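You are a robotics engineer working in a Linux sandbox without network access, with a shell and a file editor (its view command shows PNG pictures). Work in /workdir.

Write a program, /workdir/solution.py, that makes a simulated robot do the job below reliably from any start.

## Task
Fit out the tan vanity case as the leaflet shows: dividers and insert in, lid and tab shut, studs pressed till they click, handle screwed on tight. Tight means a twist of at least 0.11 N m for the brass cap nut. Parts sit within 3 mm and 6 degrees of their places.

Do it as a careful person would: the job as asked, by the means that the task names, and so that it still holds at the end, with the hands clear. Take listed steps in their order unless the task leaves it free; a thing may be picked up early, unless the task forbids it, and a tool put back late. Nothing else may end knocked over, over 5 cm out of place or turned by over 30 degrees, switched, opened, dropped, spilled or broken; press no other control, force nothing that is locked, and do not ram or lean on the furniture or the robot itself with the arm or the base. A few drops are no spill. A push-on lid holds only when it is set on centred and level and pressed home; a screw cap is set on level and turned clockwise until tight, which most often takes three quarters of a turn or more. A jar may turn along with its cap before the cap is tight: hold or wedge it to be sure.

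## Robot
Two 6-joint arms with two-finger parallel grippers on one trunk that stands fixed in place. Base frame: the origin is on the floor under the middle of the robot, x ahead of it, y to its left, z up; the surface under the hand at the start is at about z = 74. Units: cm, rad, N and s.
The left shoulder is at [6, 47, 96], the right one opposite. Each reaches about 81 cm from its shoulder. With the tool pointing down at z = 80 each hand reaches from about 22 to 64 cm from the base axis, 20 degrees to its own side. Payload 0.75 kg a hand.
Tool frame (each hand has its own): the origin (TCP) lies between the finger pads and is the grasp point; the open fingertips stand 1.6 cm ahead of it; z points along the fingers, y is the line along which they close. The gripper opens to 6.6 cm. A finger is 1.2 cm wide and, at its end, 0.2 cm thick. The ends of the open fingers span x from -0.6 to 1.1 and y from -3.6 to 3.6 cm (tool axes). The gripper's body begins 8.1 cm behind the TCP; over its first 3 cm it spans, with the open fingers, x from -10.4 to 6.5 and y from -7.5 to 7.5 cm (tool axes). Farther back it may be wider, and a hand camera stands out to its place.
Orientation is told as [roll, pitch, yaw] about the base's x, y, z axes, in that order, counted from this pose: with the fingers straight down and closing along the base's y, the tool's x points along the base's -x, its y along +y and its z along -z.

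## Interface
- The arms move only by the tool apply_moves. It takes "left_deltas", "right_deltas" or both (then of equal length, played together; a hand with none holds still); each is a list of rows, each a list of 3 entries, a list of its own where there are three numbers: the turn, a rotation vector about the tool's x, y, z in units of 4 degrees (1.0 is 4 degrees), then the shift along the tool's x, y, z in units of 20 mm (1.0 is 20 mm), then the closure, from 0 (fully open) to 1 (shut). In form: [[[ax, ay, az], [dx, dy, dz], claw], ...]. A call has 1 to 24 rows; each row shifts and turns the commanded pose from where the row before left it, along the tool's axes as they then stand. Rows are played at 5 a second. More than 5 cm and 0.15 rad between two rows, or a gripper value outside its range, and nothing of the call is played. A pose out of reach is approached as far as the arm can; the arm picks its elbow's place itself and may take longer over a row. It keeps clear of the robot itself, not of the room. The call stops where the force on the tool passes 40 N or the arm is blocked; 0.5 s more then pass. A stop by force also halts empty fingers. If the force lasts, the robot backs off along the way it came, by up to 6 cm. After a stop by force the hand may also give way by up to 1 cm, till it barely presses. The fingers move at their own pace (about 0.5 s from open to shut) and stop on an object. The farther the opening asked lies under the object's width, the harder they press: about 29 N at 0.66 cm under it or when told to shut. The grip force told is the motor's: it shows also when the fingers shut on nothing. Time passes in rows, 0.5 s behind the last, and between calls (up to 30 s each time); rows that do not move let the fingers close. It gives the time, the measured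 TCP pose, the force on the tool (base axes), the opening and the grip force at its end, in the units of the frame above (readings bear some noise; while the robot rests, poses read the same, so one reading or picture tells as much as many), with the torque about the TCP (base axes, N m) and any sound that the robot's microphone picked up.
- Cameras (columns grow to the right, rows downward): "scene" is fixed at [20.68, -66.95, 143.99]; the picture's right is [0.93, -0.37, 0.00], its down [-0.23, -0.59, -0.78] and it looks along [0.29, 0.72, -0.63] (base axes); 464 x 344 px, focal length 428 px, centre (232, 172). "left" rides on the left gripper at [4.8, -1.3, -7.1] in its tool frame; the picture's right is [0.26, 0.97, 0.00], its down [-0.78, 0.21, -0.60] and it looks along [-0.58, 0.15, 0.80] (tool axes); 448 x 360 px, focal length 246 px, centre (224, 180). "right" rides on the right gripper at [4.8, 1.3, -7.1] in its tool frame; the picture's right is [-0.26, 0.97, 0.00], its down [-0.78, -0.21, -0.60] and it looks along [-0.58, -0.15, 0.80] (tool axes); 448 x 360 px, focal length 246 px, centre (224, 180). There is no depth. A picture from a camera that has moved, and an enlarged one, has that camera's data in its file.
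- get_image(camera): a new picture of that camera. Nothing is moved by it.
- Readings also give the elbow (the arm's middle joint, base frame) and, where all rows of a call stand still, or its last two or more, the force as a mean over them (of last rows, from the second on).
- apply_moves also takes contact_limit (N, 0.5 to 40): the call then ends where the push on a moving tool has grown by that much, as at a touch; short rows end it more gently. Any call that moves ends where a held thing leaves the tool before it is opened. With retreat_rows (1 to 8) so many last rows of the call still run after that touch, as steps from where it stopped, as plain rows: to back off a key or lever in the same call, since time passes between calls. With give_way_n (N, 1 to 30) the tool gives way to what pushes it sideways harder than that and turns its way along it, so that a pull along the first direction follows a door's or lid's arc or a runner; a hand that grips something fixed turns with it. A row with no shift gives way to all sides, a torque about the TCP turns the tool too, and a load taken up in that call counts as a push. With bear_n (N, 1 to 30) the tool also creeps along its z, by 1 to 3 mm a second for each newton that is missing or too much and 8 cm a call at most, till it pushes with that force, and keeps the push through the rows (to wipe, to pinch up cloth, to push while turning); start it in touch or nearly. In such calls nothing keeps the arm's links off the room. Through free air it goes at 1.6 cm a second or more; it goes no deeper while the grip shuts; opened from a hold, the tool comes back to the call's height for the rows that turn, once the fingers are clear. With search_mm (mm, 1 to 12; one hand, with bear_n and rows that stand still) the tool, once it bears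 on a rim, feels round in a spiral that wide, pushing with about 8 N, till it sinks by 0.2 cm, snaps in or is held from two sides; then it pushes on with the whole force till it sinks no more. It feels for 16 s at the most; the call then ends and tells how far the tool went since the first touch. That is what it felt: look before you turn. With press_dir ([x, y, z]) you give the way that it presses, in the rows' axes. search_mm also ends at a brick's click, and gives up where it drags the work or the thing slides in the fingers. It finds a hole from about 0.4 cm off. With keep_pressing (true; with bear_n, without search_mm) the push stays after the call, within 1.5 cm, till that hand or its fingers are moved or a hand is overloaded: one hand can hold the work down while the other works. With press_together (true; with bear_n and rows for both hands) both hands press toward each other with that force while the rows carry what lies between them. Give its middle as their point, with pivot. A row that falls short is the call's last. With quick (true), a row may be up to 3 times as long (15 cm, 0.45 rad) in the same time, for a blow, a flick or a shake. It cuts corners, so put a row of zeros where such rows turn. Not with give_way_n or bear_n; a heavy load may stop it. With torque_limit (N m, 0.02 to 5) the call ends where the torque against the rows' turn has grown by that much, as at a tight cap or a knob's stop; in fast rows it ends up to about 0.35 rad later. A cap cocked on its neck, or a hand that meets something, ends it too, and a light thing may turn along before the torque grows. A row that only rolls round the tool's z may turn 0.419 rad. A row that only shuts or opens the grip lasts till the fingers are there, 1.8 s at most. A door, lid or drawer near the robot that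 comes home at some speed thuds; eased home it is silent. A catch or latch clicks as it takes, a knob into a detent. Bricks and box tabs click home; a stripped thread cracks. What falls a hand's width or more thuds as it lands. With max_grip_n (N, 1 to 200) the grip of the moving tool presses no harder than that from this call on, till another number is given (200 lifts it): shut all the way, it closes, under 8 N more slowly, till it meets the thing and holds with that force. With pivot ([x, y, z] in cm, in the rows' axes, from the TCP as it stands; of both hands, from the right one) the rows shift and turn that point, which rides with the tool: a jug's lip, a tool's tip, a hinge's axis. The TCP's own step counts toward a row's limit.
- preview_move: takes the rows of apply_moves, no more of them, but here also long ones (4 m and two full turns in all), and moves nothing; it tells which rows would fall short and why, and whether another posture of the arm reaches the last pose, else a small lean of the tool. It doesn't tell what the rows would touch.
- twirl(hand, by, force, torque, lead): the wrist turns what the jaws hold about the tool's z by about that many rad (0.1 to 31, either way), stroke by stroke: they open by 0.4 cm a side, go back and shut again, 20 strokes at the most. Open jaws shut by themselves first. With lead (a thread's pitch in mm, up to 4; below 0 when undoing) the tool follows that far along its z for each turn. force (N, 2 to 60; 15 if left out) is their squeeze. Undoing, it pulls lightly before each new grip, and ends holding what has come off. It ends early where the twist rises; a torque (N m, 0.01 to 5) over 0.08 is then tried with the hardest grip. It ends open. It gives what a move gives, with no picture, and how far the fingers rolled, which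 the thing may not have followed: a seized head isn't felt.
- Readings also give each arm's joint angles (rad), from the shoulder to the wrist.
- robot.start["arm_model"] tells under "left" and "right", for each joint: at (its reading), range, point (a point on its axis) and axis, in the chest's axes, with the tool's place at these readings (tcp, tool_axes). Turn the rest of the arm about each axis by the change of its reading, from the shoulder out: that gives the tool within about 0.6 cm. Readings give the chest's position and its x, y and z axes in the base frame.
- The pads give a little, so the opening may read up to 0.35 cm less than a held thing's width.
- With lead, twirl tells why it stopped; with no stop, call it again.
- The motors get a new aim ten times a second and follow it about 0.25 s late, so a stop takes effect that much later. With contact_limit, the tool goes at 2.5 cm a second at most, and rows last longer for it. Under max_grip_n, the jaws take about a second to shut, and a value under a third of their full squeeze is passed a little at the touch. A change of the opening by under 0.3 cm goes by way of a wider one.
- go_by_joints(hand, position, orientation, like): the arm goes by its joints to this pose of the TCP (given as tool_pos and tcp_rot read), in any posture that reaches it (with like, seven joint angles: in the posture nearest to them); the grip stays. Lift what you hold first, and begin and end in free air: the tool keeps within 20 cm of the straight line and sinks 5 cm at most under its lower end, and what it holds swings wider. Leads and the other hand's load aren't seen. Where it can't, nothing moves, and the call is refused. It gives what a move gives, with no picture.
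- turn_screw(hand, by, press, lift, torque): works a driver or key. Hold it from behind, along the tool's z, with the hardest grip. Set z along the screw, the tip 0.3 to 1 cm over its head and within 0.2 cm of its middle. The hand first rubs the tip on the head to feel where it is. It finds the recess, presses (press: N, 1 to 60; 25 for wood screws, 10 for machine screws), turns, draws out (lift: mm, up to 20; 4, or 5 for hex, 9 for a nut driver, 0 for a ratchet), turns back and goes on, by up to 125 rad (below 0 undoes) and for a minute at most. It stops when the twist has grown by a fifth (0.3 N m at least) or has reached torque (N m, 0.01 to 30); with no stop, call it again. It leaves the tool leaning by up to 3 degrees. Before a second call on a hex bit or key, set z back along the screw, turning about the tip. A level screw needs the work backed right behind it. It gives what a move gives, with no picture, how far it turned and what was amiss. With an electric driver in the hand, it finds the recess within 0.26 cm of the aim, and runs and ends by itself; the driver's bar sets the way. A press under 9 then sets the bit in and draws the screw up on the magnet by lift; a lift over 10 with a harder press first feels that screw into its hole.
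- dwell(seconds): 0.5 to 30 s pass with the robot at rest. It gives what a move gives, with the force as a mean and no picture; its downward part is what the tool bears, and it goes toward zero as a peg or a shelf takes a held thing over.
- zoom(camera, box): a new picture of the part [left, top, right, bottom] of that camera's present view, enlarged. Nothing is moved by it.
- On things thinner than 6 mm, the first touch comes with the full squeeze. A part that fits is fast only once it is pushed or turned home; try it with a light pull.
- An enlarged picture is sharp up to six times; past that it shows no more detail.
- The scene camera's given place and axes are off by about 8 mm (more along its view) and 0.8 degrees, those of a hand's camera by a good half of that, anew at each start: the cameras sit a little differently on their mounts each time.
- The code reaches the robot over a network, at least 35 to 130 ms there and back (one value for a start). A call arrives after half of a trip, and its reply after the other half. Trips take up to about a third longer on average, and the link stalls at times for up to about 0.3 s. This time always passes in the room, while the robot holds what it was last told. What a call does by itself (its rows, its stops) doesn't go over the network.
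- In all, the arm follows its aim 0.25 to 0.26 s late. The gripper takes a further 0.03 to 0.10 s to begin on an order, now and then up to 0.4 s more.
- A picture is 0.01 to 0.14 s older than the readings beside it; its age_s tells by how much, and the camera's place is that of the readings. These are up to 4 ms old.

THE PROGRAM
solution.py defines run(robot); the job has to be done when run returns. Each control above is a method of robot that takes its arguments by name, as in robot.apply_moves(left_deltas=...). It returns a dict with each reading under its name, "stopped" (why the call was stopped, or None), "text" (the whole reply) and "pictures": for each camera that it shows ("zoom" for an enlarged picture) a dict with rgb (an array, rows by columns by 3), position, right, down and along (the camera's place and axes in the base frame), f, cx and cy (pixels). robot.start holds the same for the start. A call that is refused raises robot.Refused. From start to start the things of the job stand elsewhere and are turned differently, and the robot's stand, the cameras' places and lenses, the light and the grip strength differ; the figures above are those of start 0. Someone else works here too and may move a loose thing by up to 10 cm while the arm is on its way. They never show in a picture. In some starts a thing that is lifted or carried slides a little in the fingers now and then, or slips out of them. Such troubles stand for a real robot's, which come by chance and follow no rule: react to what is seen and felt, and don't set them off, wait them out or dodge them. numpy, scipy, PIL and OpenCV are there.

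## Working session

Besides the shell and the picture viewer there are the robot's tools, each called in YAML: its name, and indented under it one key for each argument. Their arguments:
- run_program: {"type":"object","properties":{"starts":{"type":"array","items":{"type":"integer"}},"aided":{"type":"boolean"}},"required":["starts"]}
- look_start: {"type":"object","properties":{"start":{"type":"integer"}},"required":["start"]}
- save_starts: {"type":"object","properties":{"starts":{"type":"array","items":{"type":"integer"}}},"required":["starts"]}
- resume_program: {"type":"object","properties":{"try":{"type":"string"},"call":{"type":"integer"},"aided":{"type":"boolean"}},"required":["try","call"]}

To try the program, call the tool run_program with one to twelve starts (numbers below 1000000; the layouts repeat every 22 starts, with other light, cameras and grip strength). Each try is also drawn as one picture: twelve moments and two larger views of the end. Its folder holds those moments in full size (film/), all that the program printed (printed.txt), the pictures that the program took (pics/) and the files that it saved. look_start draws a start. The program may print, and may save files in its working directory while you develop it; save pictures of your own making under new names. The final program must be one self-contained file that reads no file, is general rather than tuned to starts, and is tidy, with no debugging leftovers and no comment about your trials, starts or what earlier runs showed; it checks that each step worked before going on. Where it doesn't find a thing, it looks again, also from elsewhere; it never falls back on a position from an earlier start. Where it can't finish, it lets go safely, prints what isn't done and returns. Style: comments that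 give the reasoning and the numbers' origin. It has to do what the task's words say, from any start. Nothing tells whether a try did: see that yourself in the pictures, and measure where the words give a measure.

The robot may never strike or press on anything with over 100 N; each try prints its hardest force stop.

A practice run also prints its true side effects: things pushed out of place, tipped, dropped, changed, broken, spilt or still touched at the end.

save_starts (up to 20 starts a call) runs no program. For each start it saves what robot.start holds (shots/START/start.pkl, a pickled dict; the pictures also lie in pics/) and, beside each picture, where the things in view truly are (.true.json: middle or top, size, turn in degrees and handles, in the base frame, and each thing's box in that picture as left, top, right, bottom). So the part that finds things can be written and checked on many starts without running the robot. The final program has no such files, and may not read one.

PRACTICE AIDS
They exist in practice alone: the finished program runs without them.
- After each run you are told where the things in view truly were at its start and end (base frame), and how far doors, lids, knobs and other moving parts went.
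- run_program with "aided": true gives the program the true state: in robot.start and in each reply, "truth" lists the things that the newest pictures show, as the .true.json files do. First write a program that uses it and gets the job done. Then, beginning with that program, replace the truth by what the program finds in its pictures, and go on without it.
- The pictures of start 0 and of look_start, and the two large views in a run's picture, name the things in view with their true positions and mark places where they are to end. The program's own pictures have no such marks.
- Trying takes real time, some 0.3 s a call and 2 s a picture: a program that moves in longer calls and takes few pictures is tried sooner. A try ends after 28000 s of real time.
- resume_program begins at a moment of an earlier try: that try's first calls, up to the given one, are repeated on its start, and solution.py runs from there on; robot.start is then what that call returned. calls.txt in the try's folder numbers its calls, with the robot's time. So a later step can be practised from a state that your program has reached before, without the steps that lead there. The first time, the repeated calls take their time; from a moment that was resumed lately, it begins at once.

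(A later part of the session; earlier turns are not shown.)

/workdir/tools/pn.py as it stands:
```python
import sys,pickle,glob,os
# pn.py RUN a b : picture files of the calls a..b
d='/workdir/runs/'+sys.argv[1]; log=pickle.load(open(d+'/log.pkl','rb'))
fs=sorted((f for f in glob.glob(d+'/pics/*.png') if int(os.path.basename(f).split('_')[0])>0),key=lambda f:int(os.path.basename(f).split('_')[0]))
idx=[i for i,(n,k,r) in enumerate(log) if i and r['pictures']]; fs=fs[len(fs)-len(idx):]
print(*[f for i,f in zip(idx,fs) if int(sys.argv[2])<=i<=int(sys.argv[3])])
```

run_program:
  starts: [44,45,46,47,48,49,50,51,52,53,54,55]

```text
start 44: the program ran to its end; ended at 1466 s after 884 calls; force stops 0; side effects: none; picture: runs/037_start44/film.png
truly, at the start (base frame, cm): tan vanity case middle [52.2, 9.4, 77.9], turned 72.0 degrees; long divider middle [52.7, 27.8, 76.8], turned 9.0 degrees; short divider middle [53.4, 23.5, 76.8], turned 9.0 degrees; cream jewellery insert middle [35.5, 4.2, 75.3], turned 95.0 degrees; leather handle middle [32.0, 23.1, 75.5], turned -106.0 degrees; brass handle collar middle [52.2, -14.2, 75.3], turned 59.0 degrees; brass handle collar middle [29.8, -8.1, 74.3], turned 56.0 degrees; brass cap nut middle [53.4, -23.4, 74.9], turned 177.0 degrees; brass cap nut middle [35.8, -24.2, 75.0], turned 75.0 degrees; brass corner stud middle [53.7, -25.8, 74.8], turned -50.0 degrees; brass corner stud middle [46.2, -24.8, 74.8], turned -14.0 degrees; brass corner stud middle [62.2, -17.1, 74.8], turned 111.0 degrees; brass corner stud middle [28.5, -14.4, 74.8], turned -176.0 degrees; closing tab middle [43.4, 12.3, 94.7], turned to 85.0 degrees (shut 0.0, open 100.0); vanity case lid middle [45.1, 11.7, 87.1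], turned to 102.0 degrees (shut 0.0, open 102.0); divider stand middle [53.1, 25.7, 75.0], turned -81.0 degrees
truly, at the end (base frame, cm): tan vanity case middle [33.2, 26.1, 77.9], turned 93.0 degrees; leather handle middle [33.2, 26.2, 85.4], turned -87.0 degrees; brass handle collar middle [32.9, 32.1, 83.6], turned -50.0 degrees; brass handle collar middle [33.5, 20.1, 83.6], turned 115.0 degrees; brass cap nut middle [32.9, 32.1, 85.3], turned -107.0 degrees; brass cap nut middle [33.5, 20.2, 85.3], turned 129.0 degrees; brass corner stud middle [28.8, 33.4, 83.5], turned -46.0 degrees; brass corner stud middle [29.5, 18.5, 83.5], turned 79.0 degrees; brass corner stud middle [37.0, 33.8, 83.5], turned 86.0 degrees; brass corner stud middle [37.7, 18.8, 83.5], turned -172.0 degrees; vanity case lid middle [33.2, 26.1, 82.5], turned to -0.0 degrees (shut 0.0, open 102.0); white cleaner bottle middle [35.8, 49.3, 77.7], turned -90.0 degrees; grey suede eraser middle [29.8, 46.3, 75.5], turned -94.0 degrees; white paint trough middle [33.7, -39.5, 75.5], turned -90.0 degrees; trough lid middle [32.5, -50.8, 75.2], turned -90.0 degrees; horsehair brush middle [32.8, 55.3, 75.5], turned -88.0 degrees
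truly, parts that move: closing tab turns from 0 (shut) to 100 (open) degrees: 85 at the start, 0 to 100 on the way, 0 at the end; vanity case lid turns from 0 (shut) to 102 (open) degrees: 102 at the start, -0 to 102 on the way, -0 at the end

start 45: the program ran to its end; ended at 1388 s after 874 calls; force stops 0; side effects: none; picture: runs/037_start45/film.png
truly, at the start (base frame, cm): tan vanity case middle [45.5, 17.0, 77.9], turned 0.0 degrees; long divider middle [34.1, 35.4, 76.8], turned 12.0 degrees; short divider middle [35.0, 31.1, 76.8], turned 12.0 degrees; cream jewellery insert middle [29.2, 17.8, 75.3], turned -93.0 degrees; leather handle middle [47.7, 36.1, 75.5], turned 106.0 degrees; brass handle collar middle [62.1, -6.8, 74.3], turned 107.0 degrees; brass cap nut middle [38.4, 7.7, 75.0], turned -131.0 degrees; brass cap nut middle [36.8, 2.5, 74.9], turned -6.0 degrees; brass corner stud middle [43.1, -17.9, 74.8], turned -157.0 degrees; brass corner stud middle [41.6, 2.9, 74.8], turned 7.0 degrees; brass corner stud middle [23.3, 2.4, 74.8], turned 166.0 degrees; brass corner stud middle [64.0, 13.7, 74.8], turned 123.0 degrees; closing tab middle [45.5, 26.2, 94.7], turned to 85.0 degrees (shut 0.0, open 100.0); vanity case lid middle [45.5, 24.5, 87.1], turned to 102.0 degrees (shut 0.0, open 102.0); divider stand middle [34.6, 33.3, 75.0], turned -78.0 degrees; fittings board middle [40.5, -4.5, 74.5], turned -90.0 degrees
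truly, at the end (base frame, cm): tan vanity case middle [52.9, 35.9, 77.9], turned -99.0 degrees; leather handle middle [53.0, 35.9, 85.4], turned -99.0 degrees; brass handle collar middle [53.9, 41.8, 83.6], turned -106.0 degrees; brass handle collar middle [52.1, 30.0, 83.6], turned 104.0 degrees; brass cap nut middle [53.9, 41.9, 85.3], turned -126.0 degrees; brass cap nut middle [52.0, 30.0, 85.3], turned 55.0 degrees; brass corner stud middle [55.8, 27.9, 83.5], turned -15.0 degrees; brass corner stud middle [58.2, 42.7, 83.5], turned 28.0 degrees; brass corner stud middle [50.1, 44.0, 83.5], turned -142.0 degrees; brass corner stud middle [47.7, 29.2, 83.5], turned 142.0 degrees; closing tab middle [47.2, 36.9, 80.8], turned to 0.0 degrees (shut 0.0, open 100.0); trough lid middle [27.5, -40.8, 75.2], turned -90.0 degrees; divider stand middle [34.5, 33.3, 75.0], turned -78.0 degrees; white paint trough middle [28.7, -29.5, 75.5], turned -90.0 degrees; roller base middle [41.2, -43.0, 78.0], turned -90.0 degrees; vanity case lid middle [52.9, 35.9, 82.5], turned to -0.0 degrees (shut 0.0, open 102.0)
truly, parts that move: closing tab turns from 0 (shut) to 100 (open) degrees: 85 at the start, 0 to 100 on the way, 0 at the end; vanity case lid turns from 0 (shut) to 102 (open) degrees: 102 at the start, -0 to 102 on the way, -0 at the end

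start 46: the program ran to its end; ended at 1383 s after 804 calls; force stops 0; side effects: none; picture: runs/037_start46/film.png
truly, at the start (base frame, cm): tan vanity case middle [53.7, 24.3, 77.9], turned 171.0 degrees; long divider middle [46.6, 52.6, 76.8], turned -12.0 degrees; short divider middle [45.7, 48.3, 76.8], turned -12.0 degrees; cream jewellery insert middle [36.3, 17.7, 75.3], turned -87.0 degrees; leather handle middle [35.5, 41.1, 75.5], turned -176.0 degrees; brass handle collar middle [42.1, -14.1, 74.3], turned 0.0 degrees; brass handle collar middle [35.6, -10.8, 74.3], turned -170.0 degrees; brass cap nut middle [59.4, -5.4, 75.0], turned -53.0 degrees; brass cap nut middle [47.7, -12.1, 75.0], turned 6.0 degrees; brass corner stud middle [52.6, 37.7, 74.8], turned 116.0 degrees; vanity case lid middle [52.6, 16.9, 87.1], turned to 102.0 degrees (shut 0.0, open 102.0); fittings board middle [45.5, 0.5, 74.5], turned -90.0 degrees; roller cheek middle [48.5, -18.5, 76.3], turned -90.0 degrees; white paint trough middle [33.7, -24.5, 75.5], turned -90.0 degrees; roller cheek middle [48.5, -25.5, 76.3], turned -90.0 degrees; brass bearing middle [57.5, -18.5, 74.8], turned -90.0 degrees
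truly, at the end (base frame, cm): tan vanity case middle [48.5, 28.2, 77.9], turned 118.0 degrees; leather handle middle [48.4, 28.3, 85.4], turned 118.0 degrees; brass handle collar middle [45.8, 33.4, 83.6], turned 110.0 degrees; brass cap nut middle [45.7, 33.5, 85.3], turned -6.0 degrees; brass cap nut middle [51.4, 22.9, 85.3], turned -9.0 degrees; brass corner stud middle [41.4, 32.9, 83.5], turned 161.0 degrees; brass corner stud middle [48.6, 36.8, 83.5], turned -112.0 degrees; brass corner stud middle [55.7, 23.6, 83.5], turned 144.0 degrees; trough lid middle [32.5, -35.8, 75.2], turned -90.0 degrees; vanity case lid middle [48.5, 28.2, 82.5], turned to -0.0 degrees (shut 0.0, open 102.0); red thumb nut middle [31.0, -51.5, 74.7], turned -90.0 degrees; black bearing keeper middle [39.5, -51.8, 75.8], turned -90.0 degrees; white paint trough middle [33.7, -24.5, 75.5], turned -90.0 degrees; roller base middle [46.2, -38.0, 78.0], turned -90.0 degrees; red thumb nut middle [31.0, -58.5, 74.7], turned -90.0 degrees; black bearing keeper middle [39.5, -58.2, 75.8], turned -90.0 degrees
truly, parts that move: vanity case lid turns from 0 (shut) to 102 (open) degrees: 102 at the start, -0 to 102 on the way, -0 at the end; closing tab turns from 0 (shut) to 100 (open) degrees: 85 at the start, 0 to 100 on the way, 0 at the end

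start 47: the program ran to its end; ended at 1326 s after 813 calls; force stops 0; side effects: none; picture: runs/037_start47/film.png
truly, at the start (base frame, cm): tan vanity case middle [54.0, 5.3, 77.9], turned 95.0 degrees; long divider middle [30.8, 26.4, 76.8], turned 19.0 degrees; short divider middle [32.3, 22.2, 76.8], turned 19.0 degrees; cream jewellery insert middle [37.5, 2.6, 75.3], turned -117.0 degrees; leather handle middle [50.4, 23.7, 75.5], turned -4.0 degrees; brass handle collar middle [48.2, -14.2, 75.3], turned -15.0 degrees; brass handle collar middle [31.1, -27.5, 74.3], turned -152.0 degrees; brass cap nut middle [26.9, -15.2, 75.0], turned 175.0 degrees; brass cap nut middle [58.3, -20.9, 75.0], turned 167.0 degrees; brass corner stud middle [24.6, -0.5, 74.8], turned 128.0 degrees; brass corner stud middle [23.0, -4.4, 74.8], turned -76.0 degrees; brass corner stud middle [33.4, 16.6, 74.8], turned -19.0 degrees; closing tab middle [44.8, 4.5, 94.7], turned to 85.0 degrees (shut 0.0, open 100.0); vanity case lid middle [46.5, 4.6, 87.1], turned to 102.0 degrees (shut 0.0, open 102.0); divider stand middle [31.5, 24.3, 75.0], turned -71.0 degrees; fittings board middle [40.9, -16.9, 74.5], turned -88.0 degrees
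truly, at the end (base frame, cm): tan vanity case middle [50.8, 35.9, 77.9], turned 7.0 degrees; leather handle middle [50.8, 35.8, 85.4], turned 8.0 degrees; brass handle collar middle [44.8, 35.1, 83.6], turned 44.0 degrees; brass handle collar middle [56.7, 36.7, 83.6], turned 68.0 degrees; brass cap nut middle [44.8, 35.1, 85.3], turned -119.0 degrees; brass cap nut middle [56.7, 36.6, 85.3], turned -134.0 degrees; brass corner stud middle [42.8, 39.0, 83.5], turned -164.0 degrees; brass corner stud middle [58.7, 32.8, 83.5], turned -8.0 degrees; brass corner stud middle [43.9, 30.8, 83.5], turned 20.0 degrees; brass corner stud middle [57.7, 40.9, 83.5], turned 178.0 degrees; white cleaner bottle middle [30.8, 49.3, 77.7], turned -90.0 degrees; white paint trough middle [28.7, -39.5, 75.5], turned -90.0 degrees; vanity case lid middle [50.8, 35.9, 82.5], turned to -0.0 degrees (shut 0.0, open 102.0); roller cheek middle [43.5, -40.5, 76.3], turned -90.0 degrees; trough lid middle [27.5, -50.8, 75.2], turned -90.0 degrees; roller cheek middle [43.5, -33.5, 76.3], turned -90.0 degrees
truly, parts that move: closing tab turns from 0 (shut) to 100 (open) degrees: 85 at the start, 0 to 100 on the way, 0 at the end; vanity case lid turns from 0 (shut) to 102 (open) degrees: 102 at the start, -0 to 102 on the way, -0 at the end

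start 48: the program ran to its end; ended at 1411 s after 846 calls; force stops 0; side effects: none; picture: runs/037_start48/film.png
truly, at the start (base frame, cm): tan vanity case middle [42.4, 1.6, 77.9], turned 77.0 degrees; long divider middle [47.1, 22.8, 76.8], turned 2.0 degrees; short divider middle [47.3, 18.4, 76.8], turned 2.0 degrees; cream jewellery insert middle [28.4, -5.0, 75.3], turned -90.0 degrees; leather handle middle [30.3, 18.1, 75.5], turned -104.0 degrees; brass handle collar middle [59.5, -9.4, 74.3], turned 157.0 degrees; brass handle collar middle [28.4, -35.0, 74.3], turned -88.0 degrees; brass cap nut middle [54.0, -7.4, 75.0], turned -47.0 degrees; brass cap nut middle [24.3, -16.1, 75.0], turned 20.0 degrees; brass corner stud middle [63.3, -15.5, 74.8], turned 121.0 degrees; brass corner stud middle [30.7, -16.9, 74.8], turned 179.0 degrees; brass corner stud middle [37.4, -13.8, 74.8], turned -72.0 degrees; brass corner stud middle [51.7, -13.8, 74.8], turned -150.0 degrees; closing tab middle [33.4, 3.6, 94.7], turned to 85.0 degrees (shut 0.0, open 100.0); vanity case lid middle [35.1, 3.3, 87.1], turned to 102.0 degrees (shut 0.0, open 102.0); divider stand middle [47.2, 20.6, 75.0], turned -88.0 degrees
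truly, at the end (base frame, cm): tan vanity case middle [28.7, 18.3, 77.9], turned 93.0 degrees; leather handle middle [28.6, 18.2, 85.4], turned 93.0 degrees; brass handle collar middle [29.0, 12.2, 83.6], turned -169.0 degrees; brass handle collar middle [28.4, 24.2, 83.6], turned 72.0 degrees; brass cap nut middle [28.3, 24.3, 85.3], turned -6.0 degrees; brass cap nut middle [29.1, 12.3, 85.3], turned 158.0 degrees; brass corner stud middle [24.2, 25.5, 83.5], turned -175.0 degrees; brass corner stud middle [25.1, 10.5, 83.5], turned -147.0 degrees; brass corner stud middle [33.3, 11.0, 83.5], turned -38.0 degrees; brass corner stud middle [32.3, 26.0, 83.5], turned -118.0 degrees; white cleaner bottle middle [30.8, 39.3, 77.7], turned -90.0 degrees; brown oil bottle middle [30.8, 33.3, 77.3], turned -90.0 degrees; horsehair brush middle [27.8, 45.3, 75.5], turned -88.0 degrees; grey suede eraser middle [24.8, 36.3, 75.5], turned -94.0 degrees; vanity case lid middle [28.7, 18.3, 82.5], turned to -0.0 degrees (shut 0.0, open 102.0); white paint trough middle [28.7, -49.5, 75.5], turned -90.0 degrees
truly, parts that move: closing tab turns from 0 (shut) to 100 (open) degrees: 85 at the start, 0 to 100 on the way, 0 at the end; vanity case lid turns from 0 (shut) to 102 (open) degrees: 102 at the start, -0 to 102 on the way, -0 at the end

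start 49: the program ran to its end; ended at 1210 s after 800 calls; force stops 0; side effects: none; picture: runs/037_start49/film.png
truly, at the start (base frame, cm): tan vanity case middle [44.9, 18.1, 77.9], turned 84.0 degrees; long divider middle [47.1, 39.4, 76.8], turned 2.0 degrees; short divider middle [47.3, 35.0, 76.8], turned 2.0 degrees; cream jewellery insert middle [30.6, 9.2, 75.3], turned -100.0 degrees; leather handle middle [30.7, 29.3, 75.5], turned -60.0 degrees; brass handle collar middle [58.9, 6.9, 74.3], turned -120.0 degrees; brass handle collar middle [36.9, -14.5, 75.3], turned -136.0 degrees; brass cap nut middle [45.6, -12.4, 76.0], turned -23.0 degrees; brass cap nut middle [59.3, -21.6, 75.0], turned -102.0 degrees; brass corner stud middle [63.3, -13.1, 74.8], turned 66.0 degrees; brass corner stud middle [39.9, -0.3, 74.8], turned 6.0 degrees; brass corner stud middle [26.4, -3.8, 74.8], turned -98.0 degrees; brass corner stud middle [42.5, 5.5, 74.8], turned 170.0 degrees; closing tab middle [35.7, 19.1, 94.7], turned to 85.0 degrees (shut 0.0, open 100.0); vanity case lid middle [37.5, 18.9, 87.1], turned to 102.0 degrees (shut 0.0, open 102.0); fittings board middle [46.0, -10.2, 74.5], turned -84.0 degrees
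truly, at the end (base frame, cm): tan vanity case middle [48.3, 24.5, 77.9], turned 171.0 degrees; leather handle middle [48.4, 24.6, 85.4], turned -9.0 degrees; brass handle collar middle [54.3, 23.6, 83.6], turned -99.0 degrees; brass handle collar middle [42.5, 25.5, 83.6], turned -76.0 degrees; brass cap nut middle [42.4, 25.4, 85.3], turned -106.0 degrees; brass cap nut middle [54.2, 23.6, 85.3], turned -20.0 degrees; brass corner stud middle [40.3, 21.6, 83.5], turned 148.0 degrees; brass corner stud middle [41.5, 29.7, 83.5], turned 58.0 degrees; brass corner stud middle [56.3, 27.5, 83.5], turned -78.0 degrees; brass corner stud middle [55.1, 19.4, 83.5], turned -169.0 degrees; brown oil bottle middle [30.8, 48.3, 77.3], turned -90.0 degrees; white paint trough middle [28.7, -34.5, 75.5], turned -90.0 degrees; trough lid middle [27.5, -45.8, 75.2], turned -90.0 degrees; white cleaner bottle middle [30.8, 54.3, 77.7], turned -90.0 degrees; grey suede eraser middle [24.8, 51.3, 75.5], turned -94.0 degrees; roller cheek middle [43.5, -35.5, 76.3], turned -90.0 degrees
truly, parts that move: closing tab turns from 0 (shut) to 100 (open) degrees: 85 at the start, 0 to 100 on the way, 0 at the end; vanity case lid turns from 0 (shut) to 102 (open) degrees: 102 at the start, -0 to 102 on the way, -0 at the end

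start 50: the program ran to its end; ended at 1058 s after 677 calls; force stops 0; side effects: none; picture: runs/037_start50/film.png
truly, at the start (base frame, cm): tan vanity case middle [52.3, 15.9, 77.9], turned 134.0 degrees; long divider middle [52.1, 35.5, 76.8], turned -35.0 degrees; short divider middle [49.5, 31.9, 76.8], turned -35.0 degrees; cream jewellery insert middle [27.2, 20.6, 75.3], turned -90.0 degrees; leather handle middle [30.0, 38.5, 75.5], turned 152.0 degrees; brass handle collar middle [28.5, -5.1, 74.3], turned 65.0 degrees; brass handle collar middle [37.6, 8.1, 74.3], turned -26.0 degrees; brass cap nut middle [39.1, -1.9, 76.0], turned 139.0 degrees; brass cap nut middle [31.4, 7.6, 75.0], turned -169.0 degrees; brass corner stud middle [57.5, 2.8, 74.8], turned 106.0 degrees; brass corner stud middle [36.3, -11.8, 74.8], turned 149.0 degrees; brass corner stud middle [36.2, 14.8, 74.8], turned 170.0 degrees; closing tab middle [45.7, 9.5, 94.7], turned to 85.0 degrees (shut 0.0, open 100.0); vanity case lid middle [47.0, 10.7, 87.1], turned to 102.0 degrees (shut 0.0, open 102.0); fittings board middle [40.5, -4.5, 74.5], turned -90.0 degrees; roller cheek middle [43.5, -23.5, 76.3], turned -90.0 degrees
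truly, at the end (base frame, cm): tan vanity case middle [46.4, 21.8, 77.9], turned 153.0 degrees; leather handle middle [46.4, 21.7, 85.4], turned 153.0 degrees; brass handle collar middle [41.1, 24.6, 83.6], turned 132.0 degrees; brass handle collar middle [51.7, 19.1, 83.6], turned -33.0 degrees; brass cap nut middle [41.0, 24.5, 85.3], turned 127.0 degrees; brass cap nut middle [51.8, 19.1, 85.3], turned 175.0 degrees; brass corner stud middle [51.3, 14.7, 83.5], turned -22.0 degrees; brass corner stud middle [37.9, 21.5, 83.5], turned 139.0 degrees; brass corner stud middle [41.5, 28.8, 83.5], turned 153.0 degrees; brass corner stud middle [54.9, 22.1, 83.5], turned -156.0 degrees; trough lid middle [27.5, -40.8, 75.2], turned -90.0 degrees; brown oil bottle middle [30.8, 53.3, 77.3], turned -90.0 degrees; white paint trough middle [28.7, -29.5, 75.5], turned -90.0 degrees; roller base middle [41.2, -43.0, 78.0], turned -90.0 degrees; vanity case lid middle [46.4, 21.8, 82.5], turned to -0.0 degrees (shut 0.0, open 102.0); closing tab middle [49.0, 26.9, 80.8], turned to 0.0 degrees (shut 0.0, open 100.0)
truly, parts that move: closing tab turns from 0 (shut) to 100 (open) degrees: 85 at the start, 0 to 100 on the way, 0 at the end; vanity case lid turns from 0 (shut) to 102 (open) degrees: 102 at the start, -0 to 102 on the way, -0 at the end

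start 51: the program ran to its end; ended at 1246 s after 759 calls; force stops 0; side effects: none; picture: runs/037_start51/film.png
truly, at the start (base frame, cm): tan vanity case middle [61.5, 14.4, 77.9], turned 98.0 degrees; long divider middle [56.2, 43.0, 76.8], turned -38.0 degrees; short divider middle [53.5, 39.5, 76.8], turned -38.0 degrees; cream jewellery insert middle [32.4, 9.7, 75.3], turned -90.0 degrees; leather handle middle [37.4, 31.6, 75.5], turned -68.0 degrees; brass handle collar middle [49.1, -12.2, 75.1], turned -69.0 degrees; brass handle collar middle [41.7, 9.8, 74.3], turned 4.0 degrees; brass cap nut middle [50.2, 11.1, 75.0], turned -139.0 degrees; brass cap nut middle [50.7, -18.4, 75.0], turned 101.0 degrees; brass corner stud middle [32.9, -1.8, 74.8], turned -122.0 degrees; brass corner stud middle [39.5, -18.5, 74.8], turned -111.0 degrees; brass corner stud middle [47.6, 18.1, 74.8], turned 145.0 degrees; brass corner stud middle [40.9, 4.7, 74.8], turned -86.0 degrees; closing tab middle [52.4, 13.1, 94.7], turned to 85.0 degrees (shut 0.0, open 100.0); vanity case lid middle [54.1, 13.3, 87.1], turned to 102.0 degrees (shut 0.0, open 102.0); fittings board middle [51.1, -6.3, 74.5], turned -91.0 degrees
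truly, at the end (base frame, cm): tan vanity case middle [47.8, 29.4, 77.9], turned 140.0 degrees; leather handle middle [47.7, 29.5, 85.4], turned -40.0 degrees; brass handle collar middle [43.2, 33.2, 83.6], turned 99.0 degrees; brass handle collar middle [52.4, 25.5, 83.6], turned 27.0 degrees; brass cap nut middle [52.4, 25.6, 85.3], turned -159.0 degrees; brass cap nut middle [43.2, 33.2, 85.3], turned 141.0 degrees; brass corner stud middle [44.6, 37.3, 83.5], turned -42.0 degrees; brass corner stud middle [39.4, 31.0, 83.5], turned -32.0 degrees; brass corner stud middle [50.9, 21.5, 83.5], turned -66.0 degrees; vanity case lid middle [47.8, 29.4, 82.5], turned to -0.0 degrees (shut 0.0, open 102.0); trough lid middle [32.5, -40.8, 75.2], turned -90.0 degrees; white paint trough middle [33.7, -29.5, 75.5], turned -90.0 degrees; roller base middle [46.2, -43.0, 78.0], turned -90.0 degrees; red thumb nut middle [31.0, -56.5, 74.7], turned -90.0 degrees; black bearing keeper middle [39.5, -56.8, 75.8], turned -90.0 degrees; roller cheek middle [48.5, -30.5, 76.3], turned -90.0 degrees
truly, parts that move: closing tab turns from 0 (shut) to 100 (open) degrees: 85 at the start, 0 to 100 on the way, 0 at the end; vanity case lid turns from 0 (shut) to 102 (open) degrees: 102 at the start, -0 to 102 on the way, -0 at the end

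start 52: the program ran to its end; ended at 1541 s after 949 calls; force stops 0; side effects: none; picture: runs/037_start52/film.png
truly, at the start (base frame, cm): tan vanity case middle [41.7, 7.8, 77.9], turned -81.0 degrees; long divider middle [42.9, 33.7, 76.8], turned -27.0 degrees; short divider middle [41.0, 29.8, 76.8], turned -27.0 degrees; cream jewellery insert middle [27.5, 2.4, 75.3], turned -94.0 degrees; leather handle middle [33.3, 21.4, 75.5], turned 0.0 degrees; brass handle collar middle [29.8, -21.9, 74.3], turned -21.0 degrees; brass handle collar middle [23.0, -15.8, 74.3], turned 174.0 degrees; brass cap nut middle [42.7, -17.5, 76.0], turned -10.0 degrees; brass corner stud middle [52.2, -23.9, 74.8], turned -9.0 degrees; brass corner stud middle [55.7, -6.3, 74.8], turned 158.0 degrees; brass corner stud middle [55.9, -17.0, 74.8], turned -154.0 degrees; closing tab middle [50.8, 9.3, 94.7], turned to 85.0 degrees (shut 0.0, open 100.0); fittings board middle [38.5, -13.6, 74.5], turned -90.0 degrees; vanity case lid middle [49.1, 9.0, 87.1], turned to 102.0 degrees (shut 0.0, open 102.0); roller cheek middle [43.5, -33.5, 76.3], turned -90.0 degrees; white paint trough middle [28.7, -39.5, 75.5], turned -90.0 degrees
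truly, at the end (base frame, cm): tan vanity case middle [36.5, 20.3, 77.9], turned 150.0 degrees; leather handle middle [36.5, 20.4, 85.4], turned 149.0 degrees; brass handle collar middle [31.3, 23.3, 83.6], turned -82.0 degrees; brass handle collar middle [41.6, 17.2, 83.6], turned -157.0 degrees; brass cap nut middle [41.7, 17.3, 85.3], turned -31.0 degrees; brass cap nut middle [31.3, 23.3, 85.3], turned 67.0 degrees; brass corner stud middle [27.9, 20.6, 83.5], turned -34.0 degrees; brass corner stud middle [32.1, 27.6, 83.5], turned 21.0 degrees; brass corner stud middle [45.0, 20.0, 83.5], turned -172.0 degrees; white cleaner bottle middle [30.8, 49.3, 77.7], turned -90.0 degrees; closing tab middle [39.4, 25.3, 80.8], turned to 0.0 degrees (shut 0.0, open 100.0); white paint trough middle [28.7, -39.5, 75.5], turned -90.0 degrees; vanity case lid middle [36.5, 20.3, 82.5], turned to -0.0 degrees (shut 0.0, open 102.0); roller cheek middle [43.5, -40.5, 76.3], turned -90.0 degrees; roller cheek middle [43.5, -33.5, 76.3], turned -90.0 degrees; trough lid middle [27.5, -50.8, 75.2], turned -90.0 degrees
truly, parts that move: closing tab turns from 0 (shut) to 100 (open) degrees: 85 at the start, 0 to 100 on the way, 0 at the end; vanity case lid turns from 0 (shut) to 102 (open) degrees: 102 at the start, -0 to 102 on the way, -0 at the end

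start 53: the program ran to its end; ended at 887 s after 513 calls; force stops 0; side effects: none; picture: runs/037_start53/film.png
truly, at the start (base frame, cm): tan vanity case middle [51.2, 23.0, 77.9], turned 13.0 degrees; long divider middle [50.3, 48.4, 76.8], turned -17.0 degrees; short divider middle [49.1, 44.2, 76.8], turned -17.0 degrees; cream jewellery insert middle [32.1, 20.1, 75.3], turned -87.0 degrees; leather handle middle [43.9, 36.6, 75.5], turned -165.0 degrees; brass handle collar middle [29.0, -4.2, 74.3], turned 164.0 degrees; brass handle collar middle [68.1, 16.0, 74.3], turned 144.0 degrees; brass cap nut middle [59.7, -2.6, 75.0], turned -148.0 degrees; brass corner stud middle [33.1, -14.6, 74.8], turned -102.0 degrees; brass corner stud middle [52.1, 13.1, 74.8], turned 104.0 degrees; brass corner stud middle [40.3, 12.3, 74.8], turned 49.0 degrees; closing tab middle [49.1, 32.0, 94.7], turned to 85.0 degrees (shut 0.0, open 100.0); vanity case lid middle [49.5, 30.3, 87.1], turned to 102.0 degrees (shut 0.0, open 102.0); fittings board middle [45.5, 0.5, 74.5], turned -90.0 degrees; roller cheek middle [48.5, -18.5, 76.3], turned -90.0 degrees; white paint trough middle [33.7, -24.5, 75.5], turned -90.0 degrees
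truly, at the end (base frame, cm): tan vanity case middle [52.2, 27.7, 77.9], turned -145.0 degrees; cream jewellery insert middle [51.3, 27.9, 82.7], turned 27.0 degrees; leather handle middle [43.9, 36.6, 75.5], turned -165.0 degrees; brass handle collar middle [29.0, -4.2, 74.3], turned 164.0 degrees; brass handle collar middle [68.1, 16.0, 74.3], turned 144.0 degrees; brass corner stud middle [33.1, -14.6, 74.8], turned -102.0 degrees; trough lid middle [32.5, -35.8, 75.2], turned -90.0 degrees; red thumb nut middle [31.0, -51.5, 74.7], turned -90.0 degrees; black bearing keeper middle [39.5, -51.8, 75.8], turned -90.0 degrees; brown oil bottle middle [35.8, 58.3, 77.3], turned -90.0 degrees; white paint trough middle [33.7, -24.5, 75.5], turned -90.0 degrees; roller base middle [46.2, -38.0, 78.0], turned -90.0 degrees; red thumb nut middle [31.0, -58.5, 74.7], turned -90.0 degrees; black bearing keeper middle [39.5, -58.2, 75.8], turned -90.0 degrees; grey suede eraser middle [29.8, 61.3, 75.5], turned -94.0 degrees; divider stand middle [49.7, 46.3, 75.0], turned -107.0 degrees
truly, parts that move: closing tab turns from 0 (shut) to 100 (open) degrees: 85 at the start, 85 to 85.3 on the way, 85.3 at the end; vanity case lid turns from 0 (shut) to 102 (open) degrees: 102 at the start, 102 to 102 on the way, 102 at the end

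start 54: the program ran to its end; ended at 702 s after 356 calls; force stops 0; side effects: none; picture: runs/037_start54/film.png
truly, at the start (base frame, cm): tan vanity case middle [54.3, 18.0, 77.9], turned 8.0 degrees; long divider middle [54.5, 40.9, 76.8], turned 23.0 degrees; short divider middle [56.2, 36.8, 76.8], turned 23.0 degrees; cream jewellery insert middle [28.5, 16.5, 75.3], turned -80.0 degrees; leather handle middle [35.9, 40.4, 75.5], turned -37.0 degrees; brass handle collar middle [45.4, 4.4, 74.3], turned 155.0 degrees; brass handle collar middle [39.6, 13.5, 74.3], turned -180.0 degrees; brass cap nut middle [26.8, -10.1, 75.0], turned -102.0 degrees; brass corner stud middle [40.6, 21.9, 74.8], turned -164.0 degrees; brass corner stud middle [42.9, -19.0, 74.8], turned 8.0 degrees; brass corner stud middle [55.6, 2.2, 74.8], turned -175.0 degrees; fittings board middle [40.5, -4.5, 74.5], turned -90.0 degrees; closing tab middle [53.0, 27.1, 94.7], turned to 85.0 degrees (shut 0.0, open 100.0); roller cheek middle [43.5, -23.5, 76.3], turned -90.0 degrees; vanity case lid middle [53.3, 25.4, 87.1], turned to 102.0 degrees (shut 0.0, open 102.0); brass bearing middle [52.5, -23.5, 74.8], turned -90.0 degrees
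truly, at the end (base frame, cm): tan vanity case middle [38.9, 36.4, 78.8], turned 108.0 degrees; long divider middle [51.9, 20.7, 76.2], turned 61.0 degrees; short divider middle [55.0, 38.0, 76.8], turned 7.0 degrees; cream jewellery insert middle [28.5, 16.5, 75.3], turned -80.0 degrees; leather handle middle [55.4, 48.7, 75.5], turned 0.0 degrees; brass handle collar middle [45.4, 4.4, 74.3], turned 155.0 degrees; brass handle collar middle [39.6, 13.5, 74.3], turned -180.0 degrees; brass cap nut middle [26.8, -10.1, 75.0], turned -102.0 degrees; brass corner stud middle [44.6, 30.6, 74.9], turned 121.0 degrees; brass corner stud middle [42.9, -19.0, 74.8], turned 8.0 degrees; closing tab middle [27.4, 32.6, 93.6], turned to 85.1 degrees (shut 0.0, open 100.0); vanity case lid middle [30.3, 33.6, 86.5], turned to 102.0 degrees (shut 0.0, open 102.0); trough lid middle [27.5, -40.8, 75.2], turned -90.0 degrees; brown oil bottle middle [30.8, 53.3, 77.3], turned -90.0 degrees; white paint trough middle [28.7, -29.5, 75.5], turned -90.0 degrees; roller base middle [41.2, -43.0, 78.0], turned -90.0 degrees
truly, parts that move: closing tab turns from 0 (shut) to 100 (open) degrees: 85 at the start, 85 to 85.1 on the way, 85.1 at the end; vanity case lid turns from 0 (shut) to 102 (open) degrees: 102 at the start, 102 to 102 on the way, 102 at the end

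start 55: the program ran to its end; ended at 1299 s after 790 calls; force stops 0; side effects: none; picture: runs/037_start55/film.png
truly, at the start (base frame, cm): tan vanity case middle [43.6, 23.5, 77.9], turned -94.0 degrees; long divider middle [41.6, 55.2, 76.8], turned -31.0 degrees; short divider middle [39.3, 51.4, 76.8], turned -31.0 degrees; cream jewellery insert middle [29.4, 23.0, 75.3], turned -92.0 degrees; leather handle middle [38.6, 44.4, 75.5], turned -3.0 degrees; brass handle collar middle [52.6, 36.4, 74.3], turned 148.0 degrees; brass handle collar middle [54.8, 24.5, 74.3], turned -156.0 degrees; brass cap nut middle [39.9, 0.4, 76.0], turned 87.0 degrees; brass cap nut middle [23.7, 6.8, 75.0], turned -138.0 degrees; brass corner stud middle [43.4, -6.9, 74.8], turned -13.0 degrees; brass corner stud middle [59.0, 13.8, 74.8], turned 174.0 degrees; brass corner stud middle [44.6, 38.1, 74.8], turned 88.0 degrees; brass corner stud middle [64.1, 13.6, 74.8], turned 90.0 degrees; fittings board middle [41.7, 1.2, 74.5], turned -94.0 degrees; roller cheek middle [43.5, -13.5, 76.3], turned -90.0 degrees; closing tab middle [52.8, 22.8, 94.7], turned to 85.0 degrees (shut 0.0, open 100.0)
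truly, at the end (base frame, cm): tan vanity case middle [40.2, 23.9, 77.9], turned -89.0 degrees; leather handle middle [40.2, 23.9, 85.4], turned -89.0 degrees; brass handle collar middle [40.1, 29.8, 83.6], turned 158.0 degrees; brass handle collar middle [40.3, 17.8, 83.6], turned -155.0 degrees; brass cap nut middle [40.3, 17.9, 85.3], turned 54.0 degrees; brass cap nut middle [40.1, 29.9, 85.3], turned -97.0 degrees; brass corner stud middle [44.4, 16.4, 83.5], turned -112.0 degrees; brass corner stud middle [44.2, 31.4, 83.5], turned 173.0 degrees; brass corner stud middle [36.0, 31.3, 83.5], turned 89.0 degrees; brass corner stud middle [36.2, 16.3, 83.5], turned 122.0 degrees; vanity case lid middle [40.2, 23.9, 82.5], turned to -0.0 degrees (shut 0.0, open 102.0); closing tab middle [34.4, 23.8, 80.8], turned to 0.0 degrees (shut 0.0, open 100.0); black bearing keeper middle [34.5, -46.8, 75.8], turned -90.0 degrees; red thumb nut middle [26.0, -46.5, 74.7], turned -90.0 degrees; trough lid middle [27.5, -30.8, 75.2], turned -90.0 degrees; black bearing keeper middle [34.5, -53.2, 75.8], turned -90.0 degrees
truly, parts that move: closing tab turns from 0 (shut) to 100 (open) degrees: 85 at the start, 0 to 100 on the way, 0 at the end; vanity case lid turns from 0 (shut) to 102 (open) degrees: 102 at the start, -0 to 102 on the way, -0 at the end
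```

```bash
cd /workdir; tools/sum 037 | cut -c1-200; tools/o 037_start54 0 260 | grep -v -E "missed|settle|level" | cut -c1-200 | head -50
```

```text
-- 037_start44 #884 1466s end cpu 99 pecks 9 relays 8
#695 #695 1154s !! stopped in row 10 (left hand): the torque grew by the amount asked; the commanded pose is now the measured one 
#738 #738 1231s !! stopped in row 2 (right hand): the held thing left the tool; the commanded pose is now the measured one 
#738 cap nut 2: the right arm was stopped: stopped in row 2 (right hand): the held thing left the tool; the commanded pose is now the measured one
#851 #851 1427s !! stopped in row 8 (left hand): the torque grew by the amount asked; the commanded pose is now the measured one 
-- 037_start45 #874 1388s end cpu 91 pecks 10 relays 4
#639 cap nut 1: the fingers missed the cap nut
#679 #679 1114s !! stopped in row 3 (left hand): the torque grew by the amount asked; the commanded pose is now the measured one 
#685 #685 1119s !! stopped in row 2 (left hand): the torque grew by the amount asked; the commanded pose is now the measured one 
#693 #693 1127s !! stopped in row 2 (left hand): the torque grew by the amount asked; the commanded pose is now the measured one 
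#857 #857 1364s !! stopped in row 9 (left hand): the torque grew by the amount asked; the commanded pose is now the measured one 
-- 037_start46 #804 1383s end cpu 85 pecks 9 relays 5
#479 #479 834s !! stopped in row 7 (right hand): the held thing left the tool; the commanded pose is now the measured one 
#479 collar 2: the right arm was stopped: stopped in row 7 (right hand): the held thing left the tool; the commanded pose is now the measured one
#784 #784 1354s !! stopped in row 8 (left hand): the torque grew by the amount asked; the commanded pose is now the measured one 
-- 037_start47 #813 1326s end cpu 81 pecks 9 relays 5
-- 037_start48 #846 1411s end cpu 86 pecks 10 relays 7
#711 #711 1194s !! stopped in row 11 (left hand): the torque grew by the amount asked; the commanded pose is now the measured one 
-- 037_start49 #800 1210s end cpu 66 pecks 10 relays 3
-- 037_start50 #677 1058s end cpu 81 pecks 10 relays 0
-- 037_start51 #759 1246s end cpu 93 pecks 9 relays 5
#632 cap nut 2: the cap nut is not where it was
-- 037_start52 #949 1541s end cpu 89 pecks 9 relays 9
#271 stud 1: the stud is not where it was
#929 #929 1514s !! stopped in row 3 (left hand): the torque grew by the amount asked; the commanded pose is now the measured one 
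-- 037_start53 #513 887s end cpu 94 pecks 0 relays 0
#193 #193 341s !! stopped in row 19 (left hand): the held thing left the tool; the commanded pose is now the measured one 
#193 the insert: the left arm was stopped: stopped in row 19 (left hand): the held thing left the tool; the commanded pose is now the measured one
#315 the insert: neither hand can take the insert
#403 the insert: neither hand can take the insert
#490 the insert: neither hand can take the insert
#512 the insert: neither hand can take the insert
#512 #512 884s FAILED the insert
-- 037_start54 #356 702s end cpu 84 pecks 0 relays 2
#81 standing the case within reach: the stud is not where it was
#217 standing the case within reach: the case was not found again
#262 the long divider: the case was not found again
#283 the long divider: the case was not found again
#304 the long divider: the case was not found again
#325 the long divider: the case was not found again
#346 the long divider: the case was not found again
#346 #346 686s FAILED the long divider
-- 037_start55 #790 1299s end cpu 87 pecks 10 relays 3
#627 #627 1038s !! stopped in row 3 (left hand): the torque grew by the amount asked; the commanded pose is now the measured one 
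#74 100s ===== 1 standing the case within reach cpu 49
#74 100s case move inf 4.12 Ca[46 22 77.9] y-36.0 t0 [-8.7 0.67 5.36] S[40.78 21.28 74.87] y0.0 t1
#78 137s confirm 0.66 S[40.81 21.28 74.88] y-0.1 t0
#78 137s there [np.float64(0.66)] S[40.81 21.28 74.88] y-0.1 t0
#78 137s relay left 2.34 [34 32 74] 0.00 20.00
#81 148s hover 0.02 [-0.07 -0.37 0.01 0 -0 -0] S[40.8 21.24 74.88] y-0.1 t0
standing the case within reach: the stud is not where it was
#81 148s case move inf 4.20 Ca[38 36 77.9] y108.0 t0 [-8.7 0.67 5.36] Ha[36.43 39.88 75.5] y-37.6 t0
#86 164s confirm 0.81 Ha[36.45 39.88 75.56] y-37.6 t0
#86 164s relay left 1.80 [56 48 74] 0.00 0.00
#88 169s hover 0.76 [-0.15 0.57 0.46 0.07 -0.1 0.12] Ha[36.43 39.93 75.61] y-37.4 t0
#92 173s grip 1.48
#95 178s hold [0.79 0.75 0.71 0.72 0.14 0.61] [0 -0.21 0.48] Ha[55.78 47.93 77.68] y0.5 t1
#96 180s dip 0 0.62 [-0.22 0.05 0 -0.03 -0.28 -0.27]
#104 194s case 0.63 [-0.44 0.08 0.61 -0.34 -0.28 -0.1] Ca[54.47 17.18 77.96] y7.2 t0
#106 198s hover 0.59 [0.07 0.34 0.06 -0.15 -0.27 0.12] Ca[54.47 17.2 77.97] y7.3 t0
#110 202s grip 0.48
#116 223s down [0.32 -0.23 1.1] [-3.7, 2.3, 19.5]
#117 224s down [0.46 -0.35 1.09] [-4.8, 2.2, 29.5]
#118 225s down [0.53 -0.38 1.06] [-1.0, 0.7, 30.9]
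#125 236s case 0.13 [3.38 -2.46 0.75 -0.13 -0.01 -0.53] Ca[38.84 35.88 78.04] y106.8 t0
#139 269s case 0.13 [-2.97 0.53 2.87 0.04 -0.12 -0.51] Ca[39.71 36.11 78.39] y106.7 t0
#217 378s case 0.08 [-4.38 1.05 -0.69 0.04 -0.01 0.7] Ca[39.36 36.12 78.03] y107.9 t0
standing the case within reach: the case was not found again
#217 378s case move 0.00 -4.00 None None
#217 378s ===== 2 the long divider cpu 72
#221 391s confirm 0.09 Lo[55.05 40.26 76.8] y18.1 t1
#234 418s confirm 0.61 Lo[54.95 41.6 76.88] y6.0 t0
#234 418s fetch 1.51 0.00
#236 420s hover 0.46 [-0.21 0.13 0.05 0.13 0.02 -0.06] Lo[54.93 41.61 76.89] y6.0 t0
#240 424s grip 0.27
#243 431s hold [0.35 0.32 0.28 0.29 -0.08 -0.06] [0.21 0.24 -0.3] Lo[39.91 36.13 85.9] y-72.7 t4
#243 431s case 0.18 [1.96 -0.38 0.12 -0.01 -0.03 -0.04] Ca[39.99 35.98 78.11] y107.2 t0
#248 443s case 0.09 [-1.15 1.63 0.38 0.01 -0 1.39] Ca[39.68 36.18 78.14] y108.6 t0
```

```bash
cd /workdir; tools/o 037_start53 185 330 | grep -v -E "missed|settle|level" | cut -c1-200 | head -30; python tools/pn.py 037_start53 194 330 | tr ' ' '\n' | tail -2; ls runs/037_start53/film
```

```text
#186 326s hover 0.77 [0.21 0.2 -0.36 -0.18 -0.24 0.08] In[32.4 20.48 75.29] y-86.4 t0
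#190 331s grip 1.32
#193 341s !! stopped in row 19 (left hand): the held thing left the tool; the commanded pose is now the measured one 
the insert: the left arm was stopped: stopped in row 19 (left hand): the held thing left the tool; the commanded pose is now the measured one
#199 352s case 0.56 [0.51 -0.86 -0.22 0.02 -0.06 0] Ca[52.39 28.22 77.97] y-144.4 t0
#199 352s case move 1.91 -10.09 None None
#212 383s confirm 0.00 In[36.14 15.87 73.86] y-46.4 t166
#225 412s confirm 0.24 In[44.45 1.4 75] y-179.2 t2
#237 440s confirm 0.21 In[44.46 1.43 75.05] y-179.1 t2
#315 556s confirm 0.36 In[48.88 64.8 77.52] y-179.0 t1
#315 556s fetch inf False
the insert: neither hand can take the insert
#320 567s case 0.56 [0.19 -0 -0 -0 -0.1 0.01] Ca[52.41 28.22 77.97] y-144.3 t0
#320 567s case move 1.94 -10.06 None None
#324 578s confirm 0.28 In[49.09 64.48 77.26] y-179.8 t1
/workdir/runs/037_start53/pics/372_right.png
/workdir/runs/037_start53/pics/374_right.png
00_0s.png
01_35s.png
02_60s.png
03_94s.png
04_169s.png
05_215s.png
06_296s.png
07_366s.png
08_511s.png
09_713s.png
10_792s.png
11_887s.png
```

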